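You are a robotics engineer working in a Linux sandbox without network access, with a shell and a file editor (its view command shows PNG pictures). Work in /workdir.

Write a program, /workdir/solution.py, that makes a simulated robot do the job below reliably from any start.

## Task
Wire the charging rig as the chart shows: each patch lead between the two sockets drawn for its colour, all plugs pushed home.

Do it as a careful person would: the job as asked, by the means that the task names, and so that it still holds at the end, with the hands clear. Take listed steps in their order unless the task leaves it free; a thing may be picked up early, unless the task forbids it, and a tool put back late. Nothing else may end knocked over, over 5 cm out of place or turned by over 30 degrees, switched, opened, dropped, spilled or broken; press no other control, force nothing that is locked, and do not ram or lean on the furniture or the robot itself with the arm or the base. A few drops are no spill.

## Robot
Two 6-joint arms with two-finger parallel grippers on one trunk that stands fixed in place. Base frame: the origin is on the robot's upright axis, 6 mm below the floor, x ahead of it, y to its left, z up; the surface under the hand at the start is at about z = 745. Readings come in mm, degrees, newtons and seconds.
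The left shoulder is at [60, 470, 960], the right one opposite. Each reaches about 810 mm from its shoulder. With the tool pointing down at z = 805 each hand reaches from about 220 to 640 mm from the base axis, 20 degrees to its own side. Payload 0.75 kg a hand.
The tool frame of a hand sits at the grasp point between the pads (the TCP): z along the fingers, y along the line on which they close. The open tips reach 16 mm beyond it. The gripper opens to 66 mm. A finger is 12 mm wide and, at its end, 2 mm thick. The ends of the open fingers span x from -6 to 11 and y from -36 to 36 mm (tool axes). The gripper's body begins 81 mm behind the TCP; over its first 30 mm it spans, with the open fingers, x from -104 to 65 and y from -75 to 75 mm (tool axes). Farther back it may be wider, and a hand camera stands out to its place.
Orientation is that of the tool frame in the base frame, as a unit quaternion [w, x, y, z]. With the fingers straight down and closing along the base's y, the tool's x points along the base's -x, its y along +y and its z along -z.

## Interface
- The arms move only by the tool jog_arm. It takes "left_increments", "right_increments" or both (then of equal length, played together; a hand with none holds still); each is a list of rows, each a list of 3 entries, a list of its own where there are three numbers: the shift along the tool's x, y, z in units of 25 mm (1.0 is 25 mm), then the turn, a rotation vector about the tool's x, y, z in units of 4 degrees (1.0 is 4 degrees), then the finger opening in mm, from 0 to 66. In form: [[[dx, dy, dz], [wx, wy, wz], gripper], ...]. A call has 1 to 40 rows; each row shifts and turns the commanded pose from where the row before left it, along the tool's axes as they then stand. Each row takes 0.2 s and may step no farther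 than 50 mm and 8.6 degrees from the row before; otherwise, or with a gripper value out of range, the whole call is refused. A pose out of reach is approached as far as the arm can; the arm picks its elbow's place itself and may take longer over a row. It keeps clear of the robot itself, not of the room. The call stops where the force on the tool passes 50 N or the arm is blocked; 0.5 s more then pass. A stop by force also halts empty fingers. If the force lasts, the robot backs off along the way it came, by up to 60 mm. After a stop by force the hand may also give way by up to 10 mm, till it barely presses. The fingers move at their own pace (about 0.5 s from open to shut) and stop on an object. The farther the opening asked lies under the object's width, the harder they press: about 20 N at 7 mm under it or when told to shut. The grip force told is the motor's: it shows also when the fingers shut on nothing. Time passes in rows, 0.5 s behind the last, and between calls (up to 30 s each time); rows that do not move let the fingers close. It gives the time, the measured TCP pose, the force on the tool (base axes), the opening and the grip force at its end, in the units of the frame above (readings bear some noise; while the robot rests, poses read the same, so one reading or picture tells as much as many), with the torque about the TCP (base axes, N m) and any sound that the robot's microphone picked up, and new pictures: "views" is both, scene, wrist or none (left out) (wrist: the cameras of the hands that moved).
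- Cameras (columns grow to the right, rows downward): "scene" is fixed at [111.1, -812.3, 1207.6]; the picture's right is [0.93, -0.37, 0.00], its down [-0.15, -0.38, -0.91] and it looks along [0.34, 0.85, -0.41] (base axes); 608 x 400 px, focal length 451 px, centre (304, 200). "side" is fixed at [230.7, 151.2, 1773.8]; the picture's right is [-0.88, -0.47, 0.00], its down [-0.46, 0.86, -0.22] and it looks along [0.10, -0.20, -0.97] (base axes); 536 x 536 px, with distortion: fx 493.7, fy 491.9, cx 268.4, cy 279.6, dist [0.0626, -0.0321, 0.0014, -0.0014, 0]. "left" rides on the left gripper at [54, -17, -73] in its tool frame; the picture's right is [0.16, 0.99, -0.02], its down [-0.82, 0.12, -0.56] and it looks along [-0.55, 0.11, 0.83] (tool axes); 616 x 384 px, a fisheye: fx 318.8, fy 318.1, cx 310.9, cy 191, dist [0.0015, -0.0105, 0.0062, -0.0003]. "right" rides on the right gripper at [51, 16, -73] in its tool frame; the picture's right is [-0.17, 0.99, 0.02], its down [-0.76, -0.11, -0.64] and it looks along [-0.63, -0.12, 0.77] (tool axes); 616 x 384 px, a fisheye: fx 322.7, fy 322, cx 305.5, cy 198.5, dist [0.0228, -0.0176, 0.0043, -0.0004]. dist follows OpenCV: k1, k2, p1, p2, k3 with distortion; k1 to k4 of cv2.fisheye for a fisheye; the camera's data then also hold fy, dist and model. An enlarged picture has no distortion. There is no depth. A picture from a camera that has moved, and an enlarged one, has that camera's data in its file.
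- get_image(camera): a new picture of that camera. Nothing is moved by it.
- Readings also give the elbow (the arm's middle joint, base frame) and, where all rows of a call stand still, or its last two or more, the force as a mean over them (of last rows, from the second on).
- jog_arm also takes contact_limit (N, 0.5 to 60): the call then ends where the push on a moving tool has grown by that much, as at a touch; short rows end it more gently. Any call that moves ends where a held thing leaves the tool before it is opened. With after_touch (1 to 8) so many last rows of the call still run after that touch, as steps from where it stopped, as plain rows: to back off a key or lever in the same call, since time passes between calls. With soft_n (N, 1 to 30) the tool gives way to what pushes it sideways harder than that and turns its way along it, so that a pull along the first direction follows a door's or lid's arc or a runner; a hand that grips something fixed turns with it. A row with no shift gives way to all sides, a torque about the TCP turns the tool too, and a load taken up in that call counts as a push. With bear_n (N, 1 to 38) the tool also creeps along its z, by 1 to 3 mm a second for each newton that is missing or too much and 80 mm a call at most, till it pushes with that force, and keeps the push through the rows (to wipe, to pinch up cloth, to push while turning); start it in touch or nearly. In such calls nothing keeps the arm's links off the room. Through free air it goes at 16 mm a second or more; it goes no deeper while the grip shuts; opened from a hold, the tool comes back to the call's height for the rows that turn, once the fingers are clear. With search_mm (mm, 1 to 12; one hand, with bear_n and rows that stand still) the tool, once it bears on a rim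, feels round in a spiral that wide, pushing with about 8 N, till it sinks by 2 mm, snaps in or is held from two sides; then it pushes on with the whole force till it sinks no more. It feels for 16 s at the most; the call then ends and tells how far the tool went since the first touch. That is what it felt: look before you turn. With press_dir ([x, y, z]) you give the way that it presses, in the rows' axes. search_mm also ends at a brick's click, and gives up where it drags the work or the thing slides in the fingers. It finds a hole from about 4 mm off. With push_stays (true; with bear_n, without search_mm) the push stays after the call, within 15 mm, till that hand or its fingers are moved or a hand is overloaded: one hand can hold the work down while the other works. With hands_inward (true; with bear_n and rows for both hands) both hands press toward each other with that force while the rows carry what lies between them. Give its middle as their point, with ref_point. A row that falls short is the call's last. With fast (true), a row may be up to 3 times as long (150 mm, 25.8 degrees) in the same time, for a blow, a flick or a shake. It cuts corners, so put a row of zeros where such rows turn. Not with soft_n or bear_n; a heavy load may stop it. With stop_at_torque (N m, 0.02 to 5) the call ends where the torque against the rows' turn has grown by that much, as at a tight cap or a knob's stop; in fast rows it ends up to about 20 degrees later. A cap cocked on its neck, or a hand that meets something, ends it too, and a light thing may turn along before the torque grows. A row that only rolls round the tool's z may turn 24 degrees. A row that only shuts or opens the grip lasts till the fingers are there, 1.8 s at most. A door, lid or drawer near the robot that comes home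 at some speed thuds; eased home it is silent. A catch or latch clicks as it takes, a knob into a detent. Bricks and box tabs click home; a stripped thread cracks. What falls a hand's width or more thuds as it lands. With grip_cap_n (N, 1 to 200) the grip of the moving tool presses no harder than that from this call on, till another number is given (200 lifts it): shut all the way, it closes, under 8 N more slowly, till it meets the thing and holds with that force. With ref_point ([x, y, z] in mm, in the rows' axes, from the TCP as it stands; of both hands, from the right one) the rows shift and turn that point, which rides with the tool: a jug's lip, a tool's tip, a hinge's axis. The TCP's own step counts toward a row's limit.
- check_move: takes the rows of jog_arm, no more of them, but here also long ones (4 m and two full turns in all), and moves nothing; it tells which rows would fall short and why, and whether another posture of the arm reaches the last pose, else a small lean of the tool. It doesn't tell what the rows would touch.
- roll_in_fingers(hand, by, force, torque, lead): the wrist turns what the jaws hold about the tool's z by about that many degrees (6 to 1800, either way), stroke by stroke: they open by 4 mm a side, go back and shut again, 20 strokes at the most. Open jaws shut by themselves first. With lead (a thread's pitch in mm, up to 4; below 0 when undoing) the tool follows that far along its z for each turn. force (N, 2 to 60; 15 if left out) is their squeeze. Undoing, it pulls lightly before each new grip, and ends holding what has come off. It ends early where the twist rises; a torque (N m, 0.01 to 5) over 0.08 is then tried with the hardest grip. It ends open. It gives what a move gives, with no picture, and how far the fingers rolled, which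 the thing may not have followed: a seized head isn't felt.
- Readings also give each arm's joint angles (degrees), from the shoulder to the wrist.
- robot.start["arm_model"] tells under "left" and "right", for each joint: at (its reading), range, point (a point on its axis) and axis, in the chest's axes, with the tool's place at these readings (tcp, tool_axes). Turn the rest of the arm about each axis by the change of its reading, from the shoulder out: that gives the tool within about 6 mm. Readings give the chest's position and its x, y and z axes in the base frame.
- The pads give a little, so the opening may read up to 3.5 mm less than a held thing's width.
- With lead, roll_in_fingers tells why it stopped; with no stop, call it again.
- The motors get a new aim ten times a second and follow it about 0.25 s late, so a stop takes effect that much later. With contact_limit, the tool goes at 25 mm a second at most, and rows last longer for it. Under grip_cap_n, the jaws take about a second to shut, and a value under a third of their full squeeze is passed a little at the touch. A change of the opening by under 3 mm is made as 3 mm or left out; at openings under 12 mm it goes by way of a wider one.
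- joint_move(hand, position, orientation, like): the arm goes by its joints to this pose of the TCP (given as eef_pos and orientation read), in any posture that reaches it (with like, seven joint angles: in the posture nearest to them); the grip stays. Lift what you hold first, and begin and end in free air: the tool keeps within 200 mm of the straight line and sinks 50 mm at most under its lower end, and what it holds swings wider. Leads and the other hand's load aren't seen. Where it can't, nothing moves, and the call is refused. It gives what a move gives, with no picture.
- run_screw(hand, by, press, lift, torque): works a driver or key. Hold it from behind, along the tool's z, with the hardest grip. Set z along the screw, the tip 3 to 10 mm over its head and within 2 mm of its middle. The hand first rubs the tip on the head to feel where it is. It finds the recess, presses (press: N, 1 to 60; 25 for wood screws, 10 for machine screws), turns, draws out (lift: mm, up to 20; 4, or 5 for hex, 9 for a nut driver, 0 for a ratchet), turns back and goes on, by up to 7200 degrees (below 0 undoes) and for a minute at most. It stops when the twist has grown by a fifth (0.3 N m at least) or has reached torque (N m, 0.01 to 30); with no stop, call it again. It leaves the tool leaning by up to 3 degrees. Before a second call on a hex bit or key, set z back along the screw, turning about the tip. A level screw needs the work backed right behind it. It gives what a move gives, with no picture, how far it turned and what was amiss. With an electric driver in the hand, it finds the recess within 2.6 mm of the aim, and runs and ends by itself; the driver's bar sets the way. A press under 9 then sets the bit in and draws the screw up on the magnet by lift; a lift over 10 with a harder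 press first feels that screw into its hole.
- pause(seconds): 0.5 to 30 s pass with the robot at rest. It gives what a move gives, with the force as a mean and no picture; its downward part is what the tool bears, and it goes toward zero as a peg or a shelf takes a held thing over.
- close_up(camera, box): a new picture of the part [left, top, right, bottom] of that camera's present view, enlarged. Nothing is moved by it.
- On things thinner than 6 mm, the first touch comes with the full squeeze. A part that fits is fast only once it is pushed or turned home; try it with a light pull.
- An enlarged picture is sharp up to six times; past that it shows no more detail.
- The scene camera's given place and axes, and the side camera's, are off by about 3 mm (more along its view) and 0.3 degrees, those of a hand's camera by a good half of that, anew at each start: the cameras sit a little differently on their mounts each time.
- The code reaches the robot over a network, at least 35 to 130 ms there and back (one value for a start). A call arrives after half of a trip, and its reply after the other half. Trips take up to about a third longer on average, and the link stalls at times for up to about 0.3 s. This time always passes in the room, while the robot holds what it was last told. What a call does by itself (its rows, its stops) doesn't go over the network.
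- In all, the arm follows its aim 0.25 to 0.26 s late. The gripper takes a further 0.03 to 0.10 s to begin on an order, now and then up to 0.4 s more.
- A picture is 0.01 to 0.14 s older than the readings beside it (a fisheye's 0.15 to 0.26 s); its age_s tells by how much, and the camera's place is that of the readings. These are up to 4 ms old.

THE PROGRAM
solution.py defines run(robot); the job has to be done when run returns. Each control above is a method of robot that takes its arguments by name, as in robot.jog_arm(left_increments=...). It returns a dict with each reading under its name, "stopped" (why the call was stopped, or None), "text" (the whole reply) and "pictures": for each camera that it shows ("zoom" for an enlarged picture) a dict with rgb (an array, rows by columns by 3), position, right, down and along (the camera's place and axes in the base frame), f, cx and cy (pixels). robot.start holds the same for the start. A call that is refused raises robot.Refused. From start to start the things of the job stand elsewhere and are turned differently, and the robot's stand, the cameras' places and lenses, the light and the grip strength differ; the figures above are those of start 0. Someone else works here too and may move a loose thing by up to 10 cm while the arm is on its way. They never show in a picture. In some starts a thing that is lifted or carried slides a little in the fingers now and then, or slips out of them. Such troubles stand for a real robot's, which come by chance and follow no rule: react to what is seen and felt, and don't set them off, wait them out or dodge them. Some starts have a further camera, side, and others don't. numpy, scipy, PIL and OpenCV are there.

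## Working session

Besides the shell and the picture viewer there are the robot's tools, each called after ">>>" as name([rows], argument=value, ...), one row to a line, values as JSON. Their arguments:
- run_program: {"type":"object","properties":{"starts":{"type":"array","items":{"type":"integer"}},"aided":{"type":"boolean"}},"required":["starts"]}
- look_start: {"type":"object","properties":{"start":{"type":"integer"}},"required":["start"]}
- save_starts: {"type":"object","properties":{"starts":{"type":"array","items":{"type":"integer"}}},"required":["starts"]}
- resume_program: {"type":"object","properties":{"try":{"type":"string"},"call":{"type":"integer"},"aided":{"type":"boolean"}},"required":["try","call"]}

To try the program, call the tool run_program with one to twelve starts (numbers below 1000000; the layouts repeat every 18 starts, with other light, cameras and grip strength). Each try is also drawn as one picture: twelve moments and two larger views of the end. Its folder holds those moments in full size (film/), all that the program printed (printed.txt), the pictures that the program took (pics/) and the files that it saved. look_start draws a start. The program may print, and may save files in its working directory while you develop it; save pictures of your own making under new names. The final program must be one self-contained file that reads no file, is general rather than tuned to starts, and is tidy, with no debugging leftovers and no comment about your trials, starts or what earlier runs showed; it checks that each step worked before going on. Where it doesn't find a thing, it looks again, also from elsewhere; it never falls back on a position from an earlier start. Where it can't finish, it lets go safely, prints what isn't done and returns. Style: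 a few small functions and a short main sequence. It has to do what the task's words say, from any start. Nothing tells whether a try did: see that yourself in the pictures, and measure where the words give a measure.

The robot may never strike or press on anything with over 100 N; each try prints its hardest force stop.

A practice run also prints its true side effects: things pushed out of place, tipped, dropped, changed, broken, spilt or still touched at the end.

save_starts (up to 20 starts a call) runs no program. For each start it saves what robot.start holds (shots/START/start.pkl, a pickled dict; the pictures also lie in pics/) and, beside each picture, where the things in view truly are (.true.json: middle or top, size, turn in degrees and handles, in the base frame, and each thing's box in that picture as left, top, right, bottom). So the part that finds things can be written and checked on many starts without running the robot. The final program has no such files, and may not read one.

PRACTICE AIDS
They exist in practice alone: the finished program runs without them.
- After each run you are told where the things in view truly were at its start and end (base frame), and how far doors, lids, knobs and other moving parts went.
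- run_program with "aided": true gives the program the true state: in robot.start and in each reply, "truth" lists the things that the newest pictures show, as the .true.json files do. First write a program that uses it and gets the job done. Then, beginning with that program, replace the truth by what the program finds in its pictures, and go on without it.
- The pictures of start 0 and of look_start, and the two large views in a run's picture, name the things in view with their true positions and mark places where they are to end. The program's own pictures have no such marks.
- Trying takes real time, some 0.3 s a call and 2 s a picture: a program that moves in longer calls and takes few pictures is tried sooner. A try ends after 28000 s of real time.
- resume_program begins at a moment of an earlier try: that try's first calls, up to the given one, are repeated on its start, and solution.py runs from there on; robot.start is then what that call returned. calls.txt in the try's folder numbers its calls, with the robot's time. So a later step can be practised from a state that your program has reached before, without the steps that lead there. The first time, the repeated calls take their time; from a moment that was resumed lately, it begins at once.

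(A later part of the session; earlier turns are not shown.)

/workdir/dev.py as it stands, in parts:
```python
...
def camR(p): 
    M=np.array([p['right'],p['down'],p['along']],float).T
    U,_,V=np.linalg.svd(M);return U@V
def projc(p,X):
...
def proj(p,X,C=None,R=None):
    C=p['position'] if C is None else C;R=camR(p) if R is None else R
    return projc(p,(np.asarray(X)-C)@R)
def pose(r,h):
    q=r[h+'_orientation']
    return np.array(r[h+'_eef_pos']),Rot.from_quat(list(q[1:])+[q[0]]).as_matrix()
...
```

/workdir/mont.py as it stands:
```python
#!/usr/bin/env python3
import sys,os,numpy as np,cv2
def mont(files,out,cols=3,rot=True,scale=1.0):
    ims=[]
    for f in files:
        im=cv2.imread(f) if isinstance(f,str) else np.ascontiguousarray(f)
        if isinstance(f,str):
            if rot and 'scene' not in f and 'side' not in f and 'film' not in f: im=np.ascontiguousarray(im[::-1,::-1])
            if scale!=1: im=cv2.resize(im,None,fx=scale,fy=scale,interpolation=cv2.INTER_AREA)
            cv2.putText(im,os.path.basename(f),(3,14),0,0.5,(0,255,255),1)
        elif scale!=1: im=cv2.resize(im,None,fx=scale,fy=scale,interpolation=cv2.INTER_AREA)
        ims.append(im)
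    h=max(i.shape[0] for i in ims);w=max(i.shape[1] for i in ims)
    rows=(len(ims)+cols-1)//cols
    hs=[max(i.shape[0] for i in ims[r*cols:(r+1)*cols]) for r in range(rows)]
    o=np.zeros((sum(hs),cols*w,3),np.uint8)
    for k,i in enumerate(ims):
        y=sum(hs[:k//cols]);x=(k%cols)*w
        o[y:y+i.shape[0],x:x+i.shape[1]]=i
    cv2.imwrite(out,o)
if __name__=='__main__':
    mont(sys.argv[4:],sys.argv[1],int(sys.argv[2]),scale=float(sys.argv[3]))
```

View /workdir/tmp/m.png

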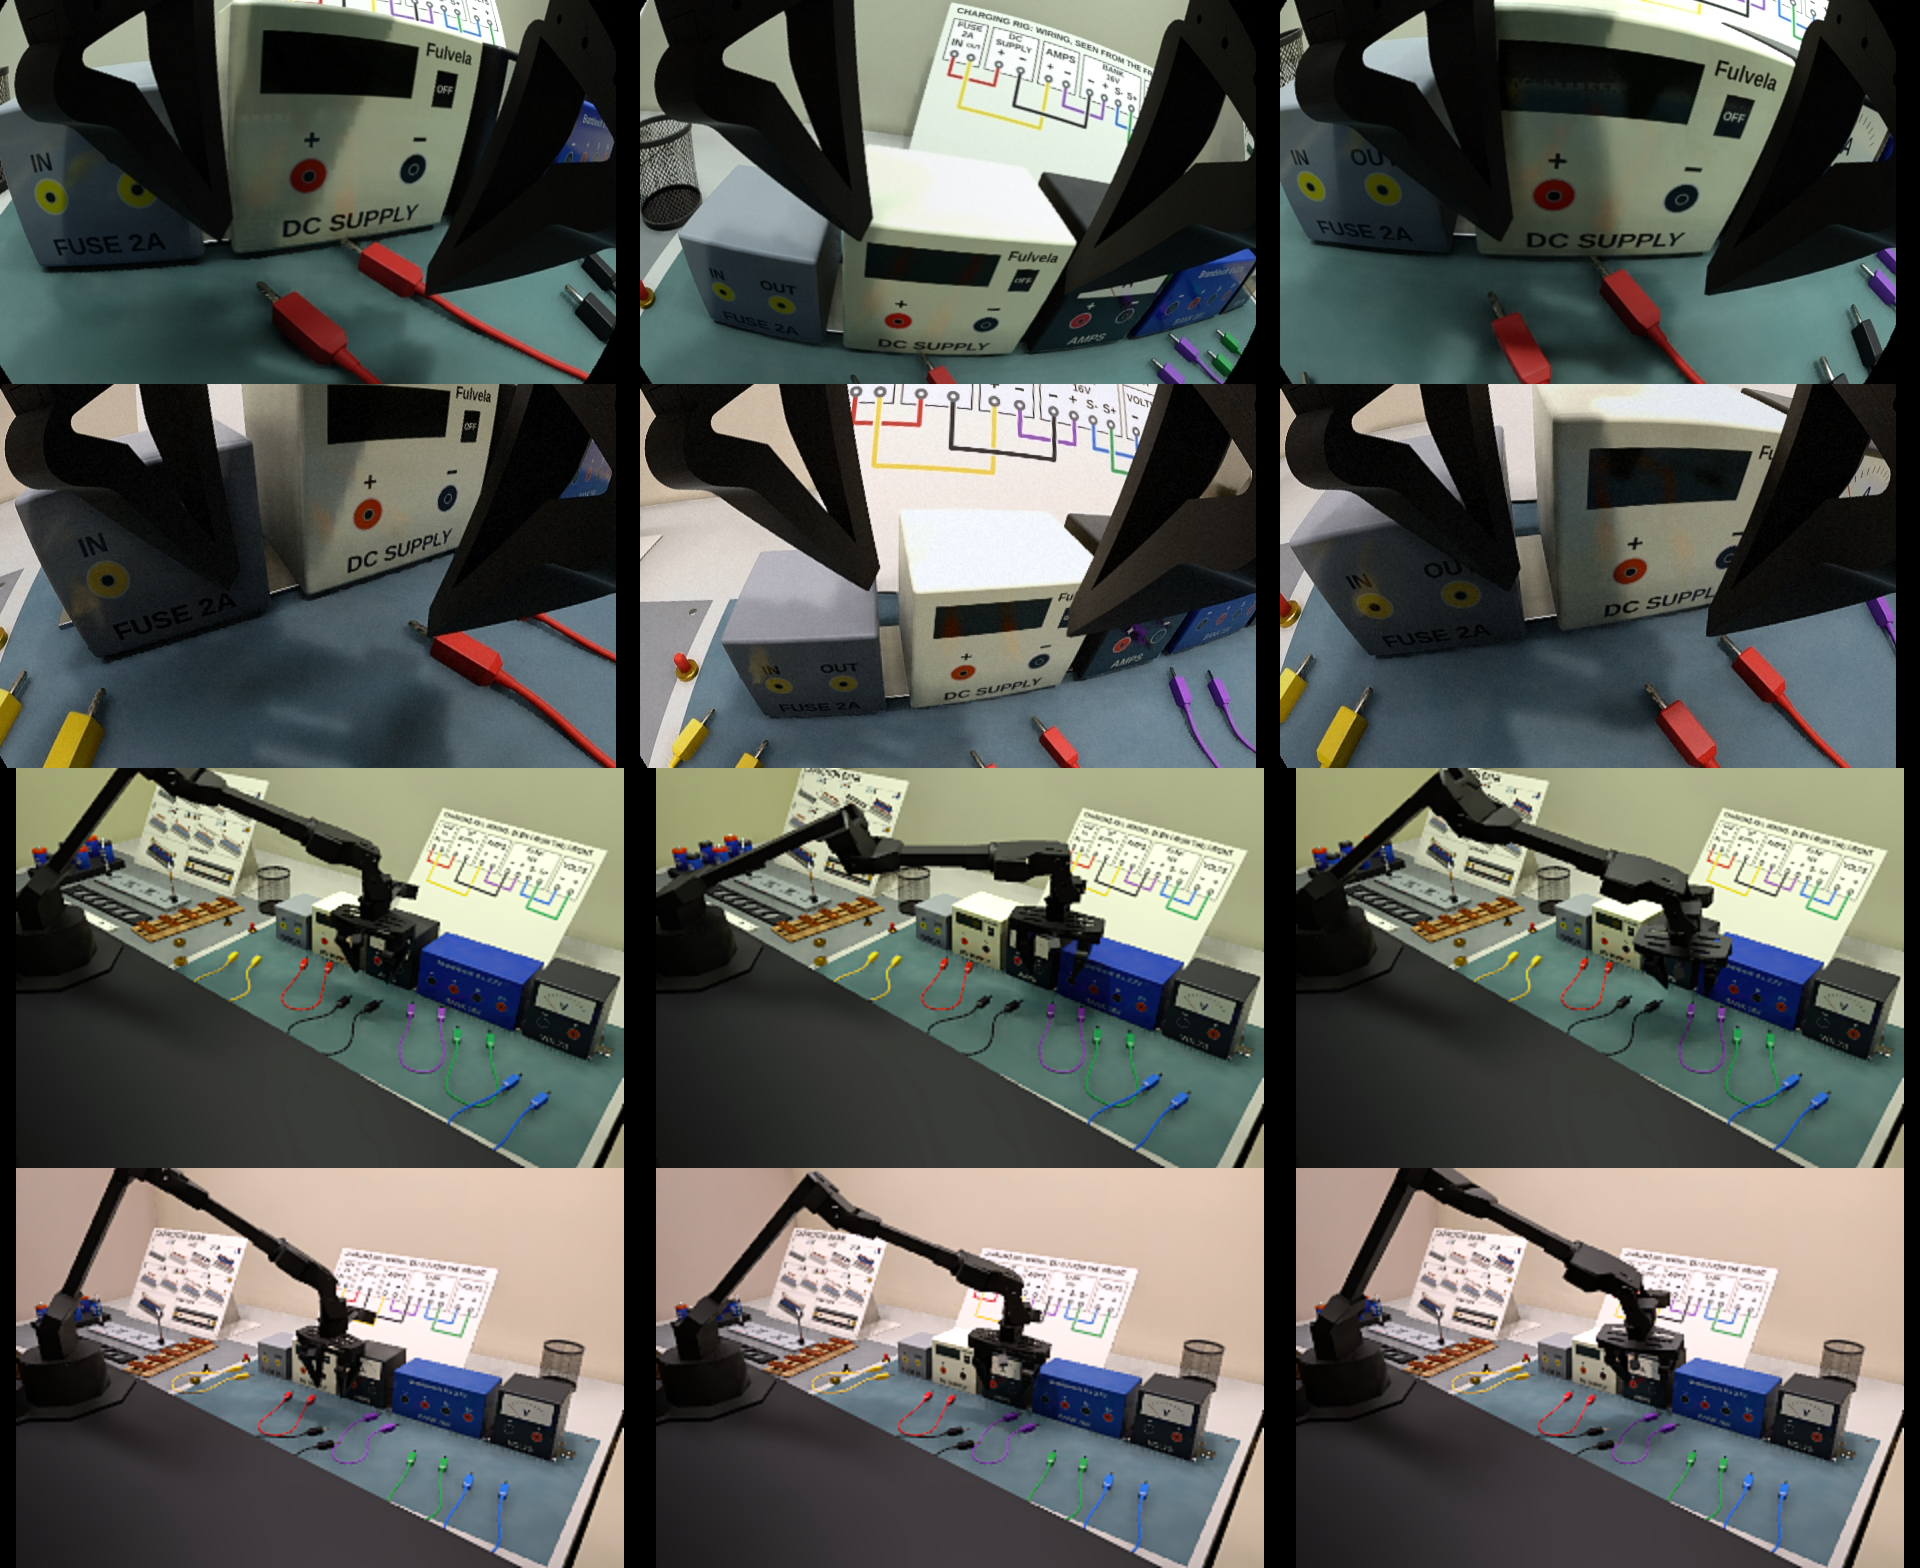

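```bash
cd /workdir && cat >> dev.py <<'EOF'
def rays(p,uv):
    uv=np.asarray(uv,float);x=(uv[...,0]-p['cx'])/p['f'];y=(uv[...,1]-p['cy'])/p.get('fy',p['f'])
    if p.get('model')=='fisheye':
        td=np.hypot(x,y);th=td.copy();k=p['dist']
        for _ in range(8): th=td/(1+k[0]*th**2+k[1]*th**4+k[2]*th**6+k[3]*th**8)
        s=np.sin(th)/np.maximum(td,1e-9);return np.stack([x*s,y*s,np.cos(th)],-1)
    if p.get('model')=='radial':
        u=cv2.undistortPoints(np.stack([x,y],-1).reshape(-1,1,2),np.eye(3),np.array(p['dist'])).reshape(uv.shape);x,y=u[...,0],u[...,1]
    d=np.stack([x,y,np.ones_like(x)],-1);return d/np.linalg.norm(d,axis=-1,keepdims=True)
class Kin:
    def __init__(s,start,h):
        m=start['arm_model'][h];k=[0,1,3,4,5,6]
        s.at=np.radians(np.array(m['at'])[k]);s.ax=np.array(m['axis'])[k];s.ax/=np.linalg.norm(s.ax,axis=1)[:,None]
        s.pt=np.array(m['point'])[k]+[0,0,960];s.tcp=np.array(m['tcp'])+[0,0,960]
        U,_,V=np.linalg.svd(np.array(m['tool_axes']).T);s.R=U@V
    def fk(s,q):
        R=np.eye(3);t=np.zeros(3);A=[];P=[]
        for a,p,d in zip(s.ax,s.pt,q-s.at):
            A.append(R@a);P.append(R@p+t)
            r=Rot.from_rotvec(a*d).as_matrix();t=t+R@(p-r@p);R=R@r
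        x=R@s.tcp+t;A=np.array(A)
        return x,R@s.R,np.vstack([np.cross(A,x-np.array(P)).T,A.T])
    def ik(s,x,R,q):
        q=q.copy()
        for _ in range(30):
            x0,R0,J=s.fk(q);q+=np.linalg.lstsq(J,np.r_[x-x0,Rot.from_matrix(R@R0.T).as_rotvec()],rcond=None)[0].clip(-.3,.3)
        return q
def joints(r,h): return np.radians(np.array(r[h+'_joint angles'])[[0,1,3,4,5,6]])
EOF
cat > sfm.py <<'EOF'
from dev import *
import sys,scipy.sparse as sp
s=sys.argv[1]
L=pickle.load(open(f'runs/003_start{s}/log.pkl','rb'))
V=[(h,r) for h,c,r in L if h in('left','right') and h in r.get('pictures',{})]
masks={}
for h in('left','right'):
    st=np.array([r['pictures'][h]['rgb'].max(2) for hh,r in V if hh==h])
    m=(np.percentile(st,88,axis=0)>75).astype(np.uint8);masks[h]=cv2.erode(m,np.ones((9,9),np.uint8))
sift=cv2.SIFT_create(contrastThreshold=0.02)
# warp each picture onto a virtual upright camera that looks along +x
F=[];Rv=np.array([[0,-1,0],[0,0,-1],[1,0,0.]]).T;f=450;W,H=1500,1000;cy=330
g=np.stack(np.meshgrid((np.arange(W)-W/2)/f,(np.arange(H)-cy)/f),-1);D=np.concatenate([g,np.ones((H,W,1))],-1)@Rv.T
for h,r in V:
    p=r['pictures'][h];uv=projc(p,D@camR(p)).astype(np.float32)
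    im=cv2.remap((np.sqrt(p['rgb'].mean(2)/255)*255).astype(np.uint8),uv,None,cv2.INTER_CUBIC);m=cv2.erode(cv2.remap(masks[h],uv,None,cv2.INTER_NEAREST),np.ones((15,15),np.uint8))
    k,d=sift.detectAndCompute(im,m)
    ok=[i for i in range(len(k)) if k[i].size<16]
    P=np.array([k[i].pt for i in ok])-0.25;d=d[ok]
    ray=np.c_[(P-[W/2,cy])/f,np.ones(len(P))]@Rv.T@camR(p);ray/=np.linalg.norm(ray,axis=1)[:,None]
    F.append((ray,d))
bf=cv2.BFMatcher();par={}
def find(a):
    while par.setdefault(a,a)!=a: a=par[a]
    return a
Cs=np.array([r['pictures'][h]['position'] for h,r in V]);Rs=np.array([camR(r['pictures'][h]) for h,r in V])
for i in range(len(V)):
  for j in range(i):
    if np.linalg.norm(Cs[i]-Cs[j])>160: continue
    m=[a for a,b in bf.knnMatch(F[i][1],F[j][1],2) if a.distance<.65*b.distance]
    if len(m)<15: continue
    a=F[i][0][[x.queryIdx for x in m]]@Rs[i].T@Rv;b=F[j][0][[x.trainIdx for x in m]]@Rs[j].T@Rv
    E,inl=cv2.findEssentialMat(a[:,:2]/a[:,2:],b[:,:2]/b[:,2:],np.eye(3),cv2.RANSAC,.999,.003)
    if inl.sum()<12: continue
    for x,o in zip(m,inl):
        if o: par[find((i,x.queryIdx))]=find((j,x.trainIdx))
T={}
for a in list(par): T.setdefault(find(a),[]).append(a)
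T=[t for t in T.values() if len(t)>=4 and len({i for i,_ in t})==len(t)]
def tri(t,Cs,Rs):
    A=0;b=0
    for i,k in t:
        d=Rs[i]@F[i][0][k];M=np.eye(3)-np.outer(d,d);A=A+M;b=b+M@Cs[i]
    return np.linalg.solve(A+1e-9*np.eye(3),b)
X=np.array([tri(t,Cs,Rs) for t in T]);ok=(X[:,0]>420)&(X[:,0]<1100);T=[t for t,o in zip(T,ok) if o];X=X[ok]
ci=np.array([i for t in T for i,k in t]);pi=np.array([n for n,t in enumerate(T) for _ in t]);ob=np.array([F[i][0][k] for t in T for i,k in t])
n=len(V);print(len(T),len(ci))
C=Cs.copy();R=Rs.copy()
def skew(v):
    o=np.zeros(v.shape+(3,));o[...,0,1]=-v[...,2];o[...,0,2]=v[...,1];o[...,1,2]=-v[...,0];return o-np.swapaxes(o,-1,-2)
from scipy.sparse.linalg import spsolve
for it in range(60):
    d=X[pi]-C[ci];r=np.linalg.norm(d,axis=1);u=d/r[:,None];o=np.einsum('nij,nj->ni',R[ci],ob)
    e=(u-o)*320;en=np.linalg.norm(e,axis=1);c=max(.5,20*.8**it);w=1/np.sqrt(1+(en/c)**2)/(c*.7)
    JX=(np.eye(3)-u[:,:,None]*u[:,None])/r[:,None,None]*320
    Jb=np.concatenate([-JX,skew(o)*320,JX],2)*w[:,None,None]
    cols=np.concatenate([ci[:,None]*6+np.arange(6),6*n+pi[:,None]*3+np.arange(3)],1)
    J=sp.csr_matrix((Jb.ravel(),(np.repeat(np.arange(3*len(ci)),9),np.repeat(cols[:,None],3,1).ravel())),shape=(3*len(ci),6*n+3*len(T)))
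    pw=np.r_[np.tile([1/6]*3+[1/.06]*3,n),np.zeros(3*len(T))]**2
    pe=np.r_[np.c_[C-Cs,Rot.from_matrix(R@Rs.transpose(0,2,1)).as_rotvec()].ravel(),np.zeros(3*len(T))]
    dx=spsolve((J.T@J+sp.diags(pw+1e-4)).tocsc(),-J.T@(e*w[:,None]).ravel()-pw*pe)
    dc=dx[:6*n].reshape(n,6);C+=dc[:,:3];R=Rot.from_rotvec(dc[:,3:]).as_matrix()@R;X+=dx[6*n:].reshape(-1,3)
print(np.median(en),(en<1).mean())
out=[]
for i,(h,r) in enumerate(V):
    P,M=pose(r,h);Dm=R[i]@Rs[i].T;Pt=C[i]+Dm@(P-Cs[i]);ni=((ci==i)&(en<1)).sum()
    out.append(dict(h=h,r=r,C=C[i],R=R[i],P=Pt,M=Dm@M,n=ni))
    print(i,h,ni,'dTCP',Pt-P,'rot base',np.degrees(Rot.from_matrix(Dm).as_rotvec()),'tool',M.T@(Pt-P),M.T@np.degrees(Rot.from_matrix(Dm).as_rotvec()))
good=np.array([np.median(en[pi==k])<.6 for k in range(len(T))])
pickle.dump((out,X[good],masks,L[0][2]),open(f'tmp/sfm{s}.pkl','wb'))
EOF
time python3 sfm.py 5; python3 sfm.py 8 >tmp/sfm8.txt & python3 sfm.py 11 > tmp/sfm11.txt; wait
```

```text
989 7465
0.1936433560929803 0.9556597454789015
0 left 86 dTCP [-1.82 -3.87  0.09] rot base [-1.83  1.74  3.64] tool [ 2.81 -3.18 -0.53] [ 0.6   2.14 -3.83]
1 left 145 dTCP [3.42 3.07 0.78] rot base [-2.23  1.96  3.83] tool [-1.33  4.46 -0.27] [ 1.23  0.4  -4.67]
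2 left 63 dTCP [-2.42 -4.56  0.44] rot base [-1.54  1.76  3.59] tool [ 2.01 -4.75 -0.5 ] [ 1.38  1.55 -3.75]
3 left 63 dTCP [-1.66 -4.43 -1.86] rot base [-2.15  2.15  3.13] tool [ 1.13 -4.81  1.19] [ 1.64  1.95 -3.55]
4 left 75 dTCP [ 1.64  2.23 -0.05] rot base [-1.42  1.08  3.97] tool [-0.58  2.68  0.29] [ 1.48  0.71 -4.03]
5 left 98 dTCP [-1.52 -2.94 -2.37] rot base [-2.29  1.61  3.4 ] tool [ 2.56 -2.83  1.42] [ 0.82  2.13 -3.76]
6 left 122 dTCP [-3.26 -4.7  -2.09] rot base [-2.38  2.61  3.07] tool [ 2.04 -5.63  1.09] [ 1.88  1.87 -3.86]
7 left 88 dTCP [-0.11 -1.27 -1.56] rot base [-2.09  1.59  3.53] tool [ 0.36 -1.36  1.44] [ 1.28  1.57 -3.91]
8 left 42 dTCP [  2.14 -11.58  10.49] rot base [-3.17  0.71  2.7 ] tool [ -0.52 -11.27 -11.01] [ 2.58  1.57 -2.94]
9 left 77 dTCP [-2.71 -5.03 -5.21] rot base [-2.53  1.7   3.06] tool [ 5.95 -4.19  2.61] [ 0.33  2.49 -3.52]
10 left 79 dTCP [-2.86 -3.58 -4.15] rot base [-2.53  1.88  3.31] tool [ 4.91 -2.99  2.27] [ 0.49  2.2  -3.98]
11 left 53 dTCP [-0.69 -6.1  -0.01] rot base [-1.74  1.93  2.76] tool [ 2.9  -5.4  -0.19] [ 0.64  2.41 -2.86]
12 left 115 dTCP [ 3.34  5.14 -1.06] rot base [-2.06  1.44  3.89] tool [0.8  6.05 1.25] [ 0.99  0.21 -4.52]
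13 left 87 dTCP [4.12 2.62 2.31] rot base [-2.31  1.76  3.56] tool [-3.47  3.96 -1.21] [ 1.17  0.5  -4.42]
14 left 129 dTCP [ 2.71  2.44 -0.06] rot base [-1.77  1.45  3.81] tool [-1.35  3.39  0.2 ] [ 1.33  0.35 -4.22]
15 left 141 dTCP [1.77 1.26 0.51] rot base [-1.61  1.62  3.88] tool [-0.84  2.02 -0.43] [ 1.68  0.4  -4.16]
16 left 65 dTCP [-3.59 -5.83 -2.51] rot base [-2.29  2.2   3.12] tool [ 5.32 -4.93  0.73] [ 0.54  2.56 -3.6 ]
17 left 36 dTCP [3.89 2.1  1.49] rot base [-2.    1.56  3.65] tool [-3.31  3.19 -0.76] [ 1.27  0.6  -4.22]
18 left 80 dTCP [3.1  4.53 0.13] rot base [-1.67  1.15  3.91] tool [0.09 5.49 0.07] [ 1.35  0.13 -4.2 ]
19 left 135 dTCP [ 0.5   0.88 -0.82] rot base [-2.28  1.75  3.69] tool [0.02 0.98 0.85] [ 1.04  1.14 -4.41]
20 left 119 dTCP [ 0.76 -0.71 -0.59] rot base [-2.03  1.81  3.64] tool [-0.73 -0.48  0.82] [ 1.4   1.15 -4.17]
21 left 85 dTCP [-3.21 -4.88 -0.21] rot base [-1.91  2.25  3.19] tool [ 2.41 -5.32 -0.27] [ 1.62  1.95 -3.52]
22 left 38 dTCP [ 1.64  2.54 -1.57] rot base [-2.08  1.1   3.76] tool [-1.    2.43  2.17] [ 0.84  1.36 -4.13]
23 left 88 dTCP [ 0.77 -0.61  2.09] rot base [-1.56  1.71  3.79] tool [-1.06 -0.59 -1.96] [ 1.43  1.23 -4.02]
24 left 117 dTCP [-1.31 -2.61 -0.83] rot base [-2.16  1.9   3.58] tool [ 1.86 -2.35  0.47] [ 0.74  1.92 -4.11]
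25 left 56 dTCP [1.37 0.67 1.54] rot base [-1.4   0.99  3.78] tool [-1.51  0.64 -1.42] [ 1.08  1.25 -3.8 ]
26 left 66 dTCP [-3.85 -6.05 -1.7 ] rot base [-1.86  1.9   3.26] tool [ 5.56 -4.84  0.09] [ 0.53  2.6  -3.26]
27 left 123 dTCP [ 0.72 -0.78  0.91] rot base [-2.02  1.64  3.47] tool [-1.1  -0.45 -0.75] [ 1.7   1.26 -3.79]
28 left 96 dTCP [-1.6  -4.11 -2.06] rot base [-2.38  2.26  3.22] tool [ 1.72 -4.24  1.67] [ 1.33  1.82 -4.01]
29 left 206 dTCP [-2.05 -1.57 -1.28] rot base [-2.72  2.3   3.3 ] tool [ 2.33 -1.69  0.15] [ 0.78  2.04 -4.33]
30 right 73 dTCP [-1.26 -0.13 -4.55] rot base [ 0.04 -1.52 -0.05] tool [1.28 0.63 4.5 ] [ 0.7  -1.34  0.08]
31 right 40 dTCP [-3.02  0.77 -3.26] rot base [ 0.51 -0.84  0.68] tool [3.75 1.61 1.92] [-0.49 -0.94 -0.55]
32 right 107 dTCP [-1.5   5.92 -2.54] rot base [ 0.88 -1.71  0.01] tool [1.99 5.93 2.15] [-0.85 -1.71  0.19]
33 right 101 dTCP [-0.73  8.05  0.01] rot base [ 1.11 -1.74 -0.44] tool [ 1.57  7.91 -0.56] [-1.01 -1.61  0.92]
34 right 33 dTCP [-3.38  4.81 -3.57] rot base [ 1.13 -0.74  1.11] tool [4.43 4.99 1.67] [-1.47 -0.79 -0.52]
35 right 156 dTCP [1.54 5.5  0.4 ] rot base [ 0.77 -1.68 -1.23] tool [-2.5   5.13  0.47] [-0.06 -1.81  1.29]
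36 right 84 dTCP [0.92 5.46 1.01] rot base [ 0.17 -1.99 -1.21] tool [-2.    5.26 -0.3 ] [ 0.49 -2.02  1.06]
37 right 238 dTCP [0.04 5.93 1.61] rot base [ 1.08 -1.8  -0.45] tool [-2.43  5.33 -1.86] [-0.25 -1.93  0.9 ]
38 right 204 dTCP [-1.71  7.91  1.77] rot base [ 1.35 -1.42 -0.03] tool [-0.07  8.14 -1.56] [-1.04 -1.59  0.46]
39 right 66 dTCP [-2.46 -2.15 -0.64] rot base [ 0.4  -1.4   0.33] tool [ 3.01 -0.16 -1.42] [ 0.37 -1.41 -0.33]
40 right 175 dTCP [-0.43  6.74  0.86] rot base [ 1.14 -1.68 -0.26] tool [-1.31  6.57 -1.17] [-0.61 -1.83  0.69]
41 right 312 dTCP [-1.12  6.56  0.28] rot base [ 1.16 -1.42  0.44] tool [-1.28  6.47 -0.93] [-0.72 -1.74  0.23]
42 right 86 dTCP [ 0.61  3.6  -1.28] rot base [ 0.58 -1.78 -0.2 ] tool [-0.76  3.67  0.98] [-0.33 -1.78  0.51]
43 right 234 dTCP [0.35 4.83 1.82] rot base [ 1.01 -1.66 -0.35] tool [-3.13  3.79 -1.59] [ 0.05 -1.83  0.72]
44 right 130 dTCP [-4.66  1.06 -0.85] rot base [ 0.85 -0.64  0.97] tool [ 2.56  3.91 -1.29] [-0.6  -1.18 -0.55]
45 right 247 dTCP [-0.42  5.85  2.2 ] rot base [ 1.2  -1.61 -0.2 ] tool [-3.09  5.04 -2.06] [-0.18 -1.9   0.67]
46 right 64 dTCP [-0.38  1.61 -0.8 ] rot base [ 0.63 -1.21  0.77] tool [0.63 1.67 0.41] [-0.85 -1.27 -0.32]
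47 right 140 dTCP [-2.95  2.04  2.63] rot base [ 1.02 -0.9   0.6 ] tool [-0.21  3.1  -3.19] [-0.65 -1.32 -0.22]
48 right 62 dTCP [ 0.99  1.32 -0.33] rot base [ 0.18 -1.37 -0.16] tool [-0.69  1.39  0.65] [-0.33 -1.35  0.11]
49 right 119 dTCP [ 2.88 -1.13 -0.47] rot base [ 0.26 -2.08 -0.5 ] tool [-1.9  -2.18  1.2 ] [ 0.83 -1.87  0.7 ]
50 right 257 dTCP [-0.05  5.51  0.55] rot base [ 1.   -1.52  0.05] tool [-1.02  5.43 -0.38] [-0.69 -1.65  0.33]
51 right 0 dTCP [0. 0. 0.] rot base [0. 0. 0.] tool [0. 0. 0.] [0. 0. 0.]
52 right 193 dTCP [-2.55  1.8  -0.26] rot base [ 0.88 -0.88  0.63] tool [ 0.84  2.97 -0.56] [-0.4  -1.29 -0.33]
53 right 164 dTCP [-1.68 10.14  2.11] rot base [ 1.55 -1.75  0.57] tool [ 1.04  9.35 -4.66] [-1.73 -1.39  0.93]
54 right 73 dTCP [ 2.05  4.02 -1.76] rot base [ 0.42 -1.8  -0.35] tool [-0.78  4.49  1.65] [-0.69 -1.63  0.63]
55 right 168 dTCP [2.42 4.55 1.09] rot base [ 0.66 -1.81 -0.68] tool [-2.44  4.66 -0.27] [-0.49 -1.78  0.86]
56 right 19 dTCP [ 1.15 -1.9  -2.  ] rot base [ 0.11 -1.27 -0.04] tool [ 0.56 -2.02  2.14] [ 0.62 -1.12  0.01]
57 right 299 dTCP [0.17 5.84 1.23] rot base [ 1.15 -1.57 -0.04] tool [-1.56  5.7  -0.84] [-0.77 -1.72  0.49]
58 right 251 dTCP [-2.6   6.51  0.61] rot base [ 1.24 -1.29  0.32] tool [-1.34  6.79 -1.26] [-0.48 -1.75  0.17]
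59 right 266 dTCP [-0.01  6.07  2.8 ] rot base [ 1.25 -1.69 -0.13] tool [-2.77  5.48 -2.65] [-0.59 -1.88  0.74]
real	0m59.043s
user	1m1.116s
sys	0m2.620s
```

```bash
cd /workdir && cat > fit1.py <<'EOF'
from dev import *
for s in (5,8,11):
    out,X,masks,st=pickle.load(open(f'tmp/sfm{s}.pkl','rb'))
    for h in('left','right'):
        K=Kin(st,h);O=[o for o in out if o['h']==h and o['n']>55 and abs(o['r'][h+'_ft_force'][0])<15]
        A=[];b=[];qe=[];Q=[]
        for o in O:
            P,M=pose(o['r'],h);q0=joints(o['r'],h);q=K.ik(P,M,q0);qe.append(np.degrees(q-q0));_,_,J=K.fk(q);Q.append(q)
            e=np.r_[o['P']-P,Rot.from_matrix(o['M']@M.T).as_rotvec()]
            Tl=np.block([[M,0*M],[0*M,M*np.pi/180]])
            d=P-[450,0,850]
            B=np.block([[np.eye(3),-np.array([[0,-d[2],d[1]],[d[2],0,-d[0]],[-d[1],d[0],0]])*np.pi/180,d[:,None]/100],[np.zeros((3,3)),np.eye(3)*np.pi/180,np.zeros((3,1))]])
            g=J[2]/300
            A.append(np.hstack([J*np.pi/180,Tl,B,-J*g*np.pi/180,J*(q-np.radians([45,30,90,-10,50,45]))/100]));b.append(e)
        W=np.array([1,1,1,200,200,200.]);A=np.array(A);b=np.array(b)
        print(s,h,len(O),'ik-q rms',np.std(qe,0))
        for name,pr in (('tool rot+shift',[1e-3]*6+[1e-3]*3+[3]*3+[5]*3+[1e-3]*4+[1e-3]*12),('joint',[3]*6+[1e-3]*6+[5]*3+[.5]*3+[1]+[1e-3]*12),('joint+tool',[3]*6+[3]*6+[5]*3+[.5]*3+[1]+[1e-3]*12),('+flex',[3]*6+[3]*6+[5]*3+[.5]*3+[1]+[1]*6+[1e-3]*6),('+gain',[3]*6+[3]*6+[5]*3+[.5]*3+[1]+[1]*6+[2]*6)):
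            AA=(A*W[:,None]).reshape(-1,A.shape[2]);x=np.linalg.solve(AA.T@AA+np.diag(.5/np.array(pr)**2),AA.T@(b*W).ravel())
            res=b-A@x;print('   ',name,np.r_[res[:,:3].std(0),np.degrees(res[:,3:]).std(0)], x[:12] if name!='+flex' else x[:25])
        if s==5:
            for o,q,r in zip(O,Q,res): print(np.degrees(np.linalg.solve(K.fk(q)[2],r)),r[:3],o['r'][h+'_ft_force'])
EOF
python3 fit1.py
```

```text
5 left 25 ik-q rms [0.05 0.04 0.06 0.11 0.06 0.13]
    tool rot+shift [2.38 3.25 1.75 0.47 0.68 0.32] [ 0.   -0.   -0.    0.   -0.    0.    0.    0.   -0.    1.14  1.49 -3.97]
    joint [0.33 0.91 0.5  0.05 0.08 0.05] [ 0.01 -0.12 -0.63  1.73 -0.29  2.89  0.    0.   -0.   -0.    0.   -0.  ]
    joint+tool [0.18 0.19 0.15 0.05 0.1  0.05] [-0.12  0.19 -0.56  1.69 -0.39  1.47  3.7   0.09 -1.25 -0.13  0.09 -1.47]
    +flex [0.19 0.19 0.15 0.05 0.09 0.05] [-0.11  0.2  -0.56  1.66 -0.38  1.47  3.68  0.07 -1.07 -0.12  0.08 -1.47  3.4  -0.99 -0.77  0.08  1.13 -0.21  2.54  0.    0.01  0.02  0.3   0.01  0.  ]
    +gain [0.21 0.2  0.16 0.05 0.09 0.05] [-0.12  0.19 -0.64  1.66 -0.36  1.46  3.61  0.14 -0.62 -0.11  0.07 -1.46]
[ 0.   -0.01  0.01 -0.01 -0.02  0.  ] [ 0.   -0.04  0.03] [-4.0, 4.6, 2.5]
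[-0.    0.02 -0.1   0.3   0.18 -0.17] [-0.21 -0.37  0.11] [7.0, -4.6, -2.9]
[ 0.14 -0.08  0.15 -0.21 -0.18  0.35] [-0.5  -0.44  0.07] [-7.2, 8.8, 0.7]
[-0.05  0.19 -0.35  0.14  0.26 -0.1 ] [ 0.26 -0.13 -0.21] [-4.9, 7.1, 1.0]
[ 0.05  0.03 -0.07 -0.09  0.12  0.16] [-0.   -0.14  0.11] [8.2, -4.2, -3.8]
[ 0.02 -0.01  0.02  0.01 -0.03 -0.07] [-0.16 -0.16 -0.04] [-5.2, 6.5, 1.8]
[-0.07  0.07 -0.21  0.3   0.16 -0.16] [ 0.   -0.17  0.15] [-7.4, 11.9, 1.6]
[-0.   -0.04  0.09 -0.05 -0.05 -0.02] [-0.13  0.28 -0.08] [7.3, -7.5, -3.2]
[ 0.    0.08 -0.15 -0.06  0.11 -0.  ] [ 0.27 -0.03  0.07] [2.1, -3.3, -4.1]
[ 0.02 -0.06  0.1  -0.11 -0.02  0.08] [-0.07  0.21  0.24] [6.2, -9.7, -3.8]
[-0.06  0.    0.12  0.09 -0.17 -0.2 ] [-0.08  0.44 -0.34] [5.9, -4.3, -3.1]
[ 0.02 -0.03  0.01 -0.16 -0.03  0.12] [0.13 0.11 0.24] [0.0, -0.9, -5.0]
[-0.06  0.01 -0.    0.06 -0.02 -0.04] [ 0.24  0.23 -0.08] [-0.4, 0.2, -2.3]
[-0.02  0.08 -0.2   0.07  0.19 -0.07] [0.12 0.03 0.15] [-7.4, 12.0, 0.8]
[-0.08  0.04  0.03  0.08 -0.16 -0.23] [ 0.36  0.24 -0.36] [0.4, -0.6, 3.9]
[ 0.04  0.01  0.04 -0.12 -0.05  0.11] [-0.19 -0.13 -0.15] [-2.4, 2.6, 2.3]
[ 0.01 -0.03  0.06  0.02 -0.04 -0.04] [-0.21  0.03  0.  ] [-7.5, 4.4, 0.8]
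[-0.04 -0.05  0.11  0.09 -0.08 -0.02] [ 0.04  0.17 -0.05] [-8.0, 11.4, 0.7]
[-0.04  0.06 -0.09  0.01  0.03 -0.02] [ 0.42 -0.02 -0.08] [-0.9, 0.2, -4.1]
[ 0.01  0.    0.01  0.03 -0.02 -0.07] [-0.13 -0.12 -0.08] [-4.2, 5.9, 2.4]
[ 0.08 -0.08  0.09 -0.23 -0.07  0.16] [-0.12  0.08  0.23] [6.3, -3.9, -2.2]
[-0.02  0.12 -0.26  0.08  0.21 -0.04] [ 0.11 -0.13  0.01] [-7.7, 12.2, 1.1]
[-0.02  0.02 -0.04  0.03  0.02 -0.08] [ 0.12 -0.01  0.01] [7.1, -6.5, -0.7]
[ 0.01 -0.01  0.04  0.02 -0.02  0.02] [-0.2  -0.03 -0.09] [-6.6, 9.0, 1.1]
[-0.02 -0.03  0.02  0.05 -0.02 -0.02] [-0.01  0.09  0.12] [4.9, -7.7, -3.0]
5 right 26 ik-q rms [0.04 0.17 0.34 0.08 0.18 0.09]
    tool rot+shift [1.74 2.94 1.64 0.55 0.26 0.46] [-0.   -0.   -0.   -0.   -0.    0.    0.    0.   -0.   -0.42 -1.64  0.42]
    joint [0.56 0.63 0.61 0.13 0.11 0.06] [ 0.6  -0.28  0.46 -2.22 -1.79  1.56  0.    0.   -0.    0.    0.    0.  ]
    joint+tool [0.34 0.23 0.53 0.13 0.11 0.07] [ 0.46  0.05  0.17 -2.3  -1.82  0.76  1.15  2.2  -1.89  0.08  0.01  0.76]
    +flex [0.34 0.24 0.52 0.12 0.12 0.07] [ 0.48 -0.05  0.27 -2.34 -1.8   0.77  1.07  2.21 -1.62  0.08 -0.01  0.76 -2.83  0.11 -3.15  0.45  0.92 -0.23  2.07  0.    0.06 -0.06  0.26  0.2   0.  ]
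    +gain [0.31 0.22 0.53 0.12 0.11 0.07] [ 0.43  0.32  0.23 -2.3  -1.88  0.77  1.13  2.22 -0.43  0.06 -0.05  0.77]
[-0.03  0.04  0.03  0.03 -0.04  0.04] [ 0.01 -0.24 -0.5 ] [-4.9, -6.2, 0.7]
[ 0.05 -0.05  0.31 -0.13 -0.4   0.13] [-0.28  0.07 -0.95] [-5.6, -8.9, 0.3]
[ 0.02 -0.19  0.33  0.02 -0.15  0.09] [-0.33  0.05  0.23] [-5.9, -12.8, 1.1]
[-0.04  1.57 -3.14  0.1   1.51 -0.49] [ 0.23  0.07 -0.17] [-2.1, -3.0, 0.3]
[  0.17   5.24 -10.71  -0.49   5.66  -1.13] [-0.2  -0.14  0.92] [-0.8, -0.7, 2.8]
[-0.01  0.05 -0.14  0.05  0.09  0.06] [0.03 0.17 0.17] [7.8, 12.7, 0.0]
[-0.01  0.01  0.01  0.07 -0.08  0.01] [-0.01  0.21 -0.19] [1.8, 2.0, 3.5]
[ 0.14 -0.18  0.54 -0.65 -0.55  0.66] [-1.13 -0.1  -0.96] [5.6, 4.5, -0.3]
[-0.03  0.03 -0.08  0.09 -0.   -0.  ] [0.18 0.17 0.04] [-6.3, -11.3, -0.6]
[-0.    0.03 -0.05  0.01  0.03  0.01] [ 0.08  0.04 -0.05] [6.5, 9.2, -1.2]
[ 0.02 -0.02  0.04  0.05 -0.03  0.04] [-0.29  0.15 -0.03] [6.7, 8.8, -1.9]
[-0.03  0.04 -0.14  0.12  0.11 -0.02] [-0.    0.09  0.2 ] [-6.0, -10.7, -1.7]
[-0.1  -0.03 -0.14  0.62  0.22 -0.73] [ 0.28 -0.23  0.49] [5.2, 4.6, -3.2]
[-0.04  0.01 -0.04  0.08  0.02 -0.  ] [ 0.14 -0.08  0.04] [-5.7, -11.6, -1.2]
[ 0.01 -0.02 -0.09 -0.07  0.17 -0.07] [ 0.24 -0.18  0.62] [6.2, 5.3, -1.6]
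[-0.09 -0.08 -0.2   0.49  0.26 -0.52] [0.15 0.03 1.25] [0.5, -0.1, -3.4]
[ 0.07  0.1  -0.26 -0.01  0.29  0.04] [0.01 0.59 0.42] [-6.3, -5.1, -0.1]
[-0.02 -0.1   0.4  -0.16 -0.47  0.06] [ 0.42 -0.49 -1.17] [-0.8, -1.5, -4.2]
[-0.02  0.03 -0.    0.02 -0.03  0.  ] [ 0.14 -0.04 -0.25] [-5.4, -7.8, -0.1]
[-0.14  0.01 -0.11  0.52  0.09 -0.57] [ 0.35 -0.25  0.14] [-0.6, -1.3, 2.0]
[ 0.04  0.12 -0.22 -0.08  0.19  0.03] [-0.12  0.13  0.13] [-4.3, -13.5, -0.5]
[-0.01 -0.05  0.06  0.09 -0.02 -0.15] [-0.27  0.05  0.08] [5.7, 7.0, -2.4]
[ 0.02  0.06 -0.1  -0.03  0.04  0.02] [ 0.06  0.2  -0.05] [0.3, 0.3, -2.9]
[-0.07 -0.01  0.14  0.02 -0.16  0.01] [ 0.39 -0.36 -0.58] [-5.8, -10.0, -0.9]
[ 0.01  0.04 -0.08  0.09  0.05  0.01] [-0.18  0.28 -0.12] [5.5, 8.7, -0.9]
[-0.02 -0.05  0.03  0.03  0.    0.03] [ 0.05 -0.19  0.23] [-5.6, -10.9, -1.5]
8 left 25 ik-q rms [0.03 0.06 0.09 0.07 0.09 0.1 ]
    tool rot+shift [1.42 2.06 0.94 0.31 0.52 0.39] [ 0.   -0.   -0.    0.   -0.    0.   -0.    0.    0.    0.47 -1.18 -1.61]
    joint [0.47 0.4  0.35 0.08 0.1  0.09] [-0.33 -0.52 -0.19  1.39  0.35  0.69 -0.    0.   -0.   -0.   -0.   -0.  ]
    joint+tool [0.24 0.34 0.34 0.05 0.09 0.09] [-0.34 -0.51 -0.16  1.41  0.29  0.29 -1.01  0.98 -1.99 -0.14 -0.24 -0.29]
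    +flex [0.25 0.34 0.34 0.05 0.09 0.09] [-0.35 -0.27 -0.5   1.42  0.24  0.28 -1.15  0.97 -1.54 -0.14 -0.28 -0.28 -2.67  6.12 -3.8  -0.02 -1.39 -0.19 -1.79  0.   -0.1   0.3  -0.02  0.05 -0.  ]
    +gain [0.25 0.32 0.28 0.05 0.09 0.1 ] [-0.3  -0.47 -0.55  1.41  0.25  0.3  -1.18  0.91 -2.06 -0.16 -0.27 -0.3 ]
8 right 23 ik-q rms [0.04 0.2  0.38 0.1  0.23 0.1 ]
    tool rot+shift [2.55 2.87 2.11 0.63 0.43 0.64] [-0.    0.    0.    0.    0.    0.    0.    0.    0.    1.57  2.08  1.15]
    joint [0.75 0.88 1.44 0.24 0.14 0.12] [-1.49  0.8  -0.94  2.49  3.16 -1.63 -0.    0.   -0.   -0.   -0.   -0.  ]
    joint+tool [0.63 0.79 1.44 0.25 0.14 0.12] [-1.61  0.87 -1.23  2.54  3.6  -0.9  -0.45  1.33 -2.09 -0.24 -0.31 -0.9 ]
    +flex [0.56 0.84 1.4  0.23 0.14 0.11] [-1.51 -0.19 -0.67  2.59  3.58 -0.88 -0.93  1.04 -1.95 -0.11 -0.32 -0.88  0.39  3.72  0.7   0.34 -1.43 -0.26 -2.33  0.    0.41 -0.34 -0.27  1.06 -0.  ]
    +gain [0.45 0.8  1.36 0.2  0.13 0.11] [-1.54  0.9  -1.3   2.67  3.32 -0.84 -0.68  0.91 -0.07 -0.24 -0.31 -0.84]
11 left 18 ik-q rms [0.04 0.03 0.05 0.09 0.06 0.09]
    tool rot+shift [0.56 1.26 0.59 0.47 0.14 0.15] [ 0.    0.    0.    0.    0.   -0.   -0.    0.   -0.    0.58  1.09  1.47]
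    joint [0.27 0.59 0.35 0.05 0.11 0.07] [ 0.05  0.11  0.39  0.8   0.08 -1.91  0.   -0.   -0.    0.   -0.    0.  ]
    joint+tool [0.24 0.28 0.15 0.05 0.08 0.08] [-0.05 -0.13  0.42  0.85  0.32 -0.97  1.54 -0.39 -2.17  0.2   0.03  0.97]
    +flex [0.25 0.28 0.15 0.04 0.07 0.07] [-0.06  0.09  0.27  0.92  0.26 -0.99  1.49 -0.39 -1.93  0.19  0.02  0.99  3.22  0.12  1.78 -0.17  0.4  -0.27 -0.69  0.   -0.11  0.08 -0.36  0.32 -0.  ]
    +gain [0.23 0.26 0.13 0.05 0.08 0.05] [-0.06 -0.05  0.05  0.88  0.43 -1.02  1.51 -0.37 -1.58  0.21  0.05  1.02]
11 right 20 ik-q rms [0.03 0.27 0.52 0.03 0.3  0.08]
    tool rot+shift [2.1  3.68 6.49 0.66 1.05 0.96] [-0.    0.    0.   -0.    0.   -0.   -0.    0.    0.    3.03 -0.22 -3.18]
    joint [1.64 1.99 6.17 0.63 0.44 0.22] [-0.02  2.83 -2.07 -3.15  0.91 -2.83  0.    0.   -0.   -0.   -0.   -0.  ]
    joint+tool [1.32 1.67 6.13 0.63 0.48 0.2 ] [-0.22  2.82 -2.65 -3.24  1.73 -1.43  0.07  3.45 -6.63 -0.66 -0.51 -1.43]
    +flex [1.28 1.78 5.97 0.58 0.39 0.23] [ 0.05 -0.69 -2.99 -3.75  1.84 -1.29 -0.66  3.28 -3.87 -0.32 -0.26 -1.29 -6.1   1.13  4.68  0.39  0.46 -0.58 -0.78  0.    1.58  0.8   0.95  0.9  -0.  ]
    +gain [1.41 1.63 5.76 0.55 0.4  0.17] [ 0.24  3.76 -5.16 -3.6   1.07 -1.14  0.27  2.87 -1.14 -0.68 -0.32 -1.14]
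```

```bash
cd /workdir && python3 -c "import matplotlib; print(matplotlib.__version__)"; python3 -c "import mujoco" ; python3 -c "import torch"; python3 -c "import sklearn"; pip list 2>/dev/null | head -40; cat > geo.py <<'EOF'
from dev import *
from mont import mont
ims=[]
for s in (5,8,11):
    out,X,masks,st=pickle.load(open(f'tmp/sfm{s}.pkl','rb'))
    im=np.full((1000,1800,3),255,np.uint8)
    for v in range(-400,600,50): cv2.line(im,(int((500-v)*2),0),(int((500-v)*2),1000),(220,220,220));cv2.putText(im,str(v),(int((500-v)*2),12),0,.4,0)
    for v in range(450,900,50): cv2.line(im,(0,int((900-v)*2)),(1800,int((900-v)*2)),(220,220,220));cv2.putText(im,str(v),(0,int((900-v)*2)),0,.4,0)
    for x in X: cv2.circle(im,(int((500-x[1])*2),int((900-x[0])*2)),2,[int(c) for c in cv2.applyColorMap(np.uint8([[np.clip((x[2]-735),0,255)]]),cv2.COLORMAP_JET)[0,0]],-1)
    ims.append(im[150:900])
mont(ims,'tmp/m.png',1,scale=.8)
for s in (5,8,11):
  L=pickle.load(open(f'runs/003_start{s}/log.pkl','rb'))
  for h in('left','right'):
    K=Kin(L[0][2],h);E=[];T=[]
    for hh,c,r in L:
        if hh!=h: continue
        if r['stopped'] or 'out of reach' in r['text']: break
        q=K.ik(*pose(r,h),joints(r,h));qc=K.ik(*c,q);J=K.fk(q)[2]
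        tau=J[:3].T@np.array(r[h+'_ft_force'])/1000+J[3:].T@np.array(r[h+'_ft_torque'])
        print(s,h,np.degrees(qc-q),-tau)
EOF
python3 geo.py
```

```text
5 left [-0.28  0.56 -0.39 -0.17 -0.19  0.29] [ 0.28  0.21 -1.65 -0.03 -1.34 -0.02]
5 left [-0.1  -1.46  0.37 -0.2  -0.17  0.07] [-0.08 -0.47  2.19 -0.03  1.14 -0.  ]
5 left [ 0.24  0.58 -0.65 -0.01  0.41  0.26] [ 0.32 -1.06 -3.22  0.07 -2.06  0.02]
5 left [ 0.1   0.4  -0.23 -0.   -0.25  0.08] [ 0.71 -0.63 -2.1  -0.04 -1.82  0.  ]
5 left [-0.4  -1.81  0.92 -0.82 -0.5   0.31] [ 0.04 -0.41  2.51  0.18  1.57  0.04]
5 left [-0.01  0.72 -0.43 -0.43  0.3   0.29] [ 0.7  -0.08 -2.16 -0.11 -1.42 -0.01]
5 left [-0.02  0.15  0.38  0.08 -0.65 -0.13] [ 0.8  -0.93 -3.04 -0.05 -2.48  0.  ]
5 left [-0.49 -1.71  0.75 -0.3  -0.6  -0.36] [-0.64 -0.32  2.58  0.05  1.8  -0.01]
5 right [ 0.58 -0.88  0.29 -0.93 -0.29  0.98] [-0.37  0.07  2.02 -0.24  1.06 -0.03]
5 right [-0.16  1.01 -0.91  0.    0.7  -0.67] [ 0.61 -0.63 -2.45  0.24 -1.36  0.04]
5 right [-0.29 -1.2   0.57 -1.52 -0.67  1.3 ] [-0.01 -0.67  1.89 -0.01  0.94 -0.04]
5 right [ 0.05  0.78 -0.84  0.56  0.45 -0.19] [ 0.52 -1.1  -2.98 -0.04 -1.84  0.05]
5 right [ 0.12  0.13  0.46 -0.18 -0.38  0.21] [ 1.83 -0.92 -2.1   0.22 -2.53 -0.01]
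5 right [-0.2  -1.18  0.15 -0.61  0.08  0.08] [-1.21 -0.47  2.04 -0.07  1.27 -0.07]
8 left [-0.11  0.35  0.19 -0.21 -0.8   0.33] [ 0.23 -0.61 -2.62 -0.16 -1.79 -0.  ]
8 left [-0.14 -1.49  0.53 -0.64 -0.37  0.49] [-0.63  0.27  2.83 -0.07  1.34  0.02]
8 left [ 0.12  0.48 -0.18  0.24 -0.22  0.18] [ 0.12 -1.7  -3.73  0.06 -2.33  0.05]
8 left [ 0.15  0.24  0.01 -0.13 -0.18 -0.17] [ 0.57 -1.85 -3.96 -0.3  -3.19 -0.06]
8 left [-0.15 -1.53  0.71 -0.62 -0.36  0.29] [-0.05 -0.97  0.81 -0.05  1.01 -0.01]
8 left [ 0.09  0.44  0.02 -0.35 -0.05  0.3 ] [ 1.05 -0.46 -2.58 -0.1  -1.75 -0.01]
8 left [ 0.04  0.48 -0.28  0.16 -0.34 -0.41] [ 1.26 -1.72 -3.77  0.03 -3.19 -0.  ]
8 left [-0.17 -1.57  0.23  0.01 -0.07 -0.2 ] [-0.87 -0.19  2.64  0.06  1.83  0.04]
8 right [ 0.1  -1.01  0.56 -0.72 -0.55  0.33] [ 0.06  0.24  2.51  0.04  1.31 -0.04]
8 right [ 0.2   1.06 -0.93 -0.41  0.32  0.27] [-0.03 -0.53 -2.72  0.   -1.57  0.03]
8 right [-0.08 -1.33  0.33 -1.5  -0.32  1.47] [-0.43 -0.65  2.04  0.02  1.05  0.03]
8 right [ 0.05  0.56 -0.18  0.12 -0.28  0.11] [ 0.6  -0.96 -3.09 -0.   -1.94  0.01]
8 right [ 0.27 -0.24  0.89 -0.21 -0.44  0.54] [-0.04  1.36  0.7   0.09 -0.04 -0.  ]
8 right [ 0.05 -1.52  0.32 -0.4   0.15 -0.1 ] [-0.99 -0.54  2.43  0.08  1.47 -0.03]
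11 left [ 0.35  0.16  0.45 -0.32 -0.98  0.79] [ 0.46 -0.63 -2.61 -0.11 -1.55 -0.06]
11 left [-0.62 -1.23  0.4   1.15 -0.16 -1.34] [-0.41 -0.32  1.91 -0.12  0.89  0.03]
11 left [ 0.22  0.59 -0.92  0.57  0.56  0.  ] [ 0.13 -0.6  -2.7   0.07 -1.5   0.05]
11 left [ 0.15  0.11 -0.23  0.35 -0.03  0.  ] [ 0.76 -0.88 -2.96 -0.18 -1.72 -0.06]
11 left [-0.3  -1.34  0.31  0.44 -0.21 -0.59] [-0.3  -0.    2.48  0.03  1.37  0.02]
11 left [ 0.03  0.52 -0.36  0.02 -0.05 -0.02] [ 0.94 -0.38 -2.64 -0.17 -1.41 -0.03]
11 left [ 0.11  0.16  0.07  0.26 -0.66 -0.19] [ 0.52 -0.88 -2.76 -0.08 -1.53  0.06]
11 left [-0.07 -1.31  0.18  0.53 -0.48 -0.16] [-0.5  -0.11  2.26  0.03  1.34 -0.  ]
11 left [ 0.3   0.39 -0.64  0.47  0.19  0.29] [-0.07 -0.8  -3.16 -0.16 -2.13 -0.  ]
11 left [ 0.26 -2.    0.56  0.03 -0.72  0.27] [-0.57 -0.28  2.07  0.16  1.48 -0.05]
11 left [ 0.01 -1.63  0.22 -0.01 -0.31  0.06] [-1.3  -0.68  2.04  0.    1.45 -0.03]
11 left [ 0.    0.53 -0.45  0.47 -0.2   0.1 ] [ 0.03 -0.99 -3.02 -0.07 -1.93  0.01]
11 left [ 0.13 -1.27  0.65 -0.69 -0.63  0.86] [ 0.22 -0.41  1.92  0.01  0.91  0.03]
11 left [ 0.25 -1.07  0.02 -0.15 -0.7   0.17] [ 0.37 -1.81 -1.45  0.1  -0.21 -0.05]
11 right [ 0.48 -0.46 -0.02 -1.28 -0.37  0.99] [-0.22 -0.23  1.62 -0.14  1.11 -0.02]
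11 right [ 0.01  0.64 -0.63 -0.91  0.07 -0.22] [-0.3  -1.38 -3.43 -0.08 -2.33  0.02]
11 right [-0.4  -2.19  0.95 -1.9  -0.9   1.17] [-0.01 -0.23  2.25  0.12  1.24 -0.02]Traceback (most recent call last):
  File "<string>", line 1, in <module>
    import matplotlib; print(matplotlib.__version__)
    ^^^^^^^^^^^^^^^^^
ModuleNotFoundError: No module named 'matplotlib'
Traceback (most recent call last):
  File "<string>", line 1, in <module>
    import torch
ModuleNotFoundError: No module named 'torch'
Traceback (most recent call last):
  File "<string>", line 1, in <module>
    import sklearn
ModuleNotFoundError: No module named 'sklearn'
```

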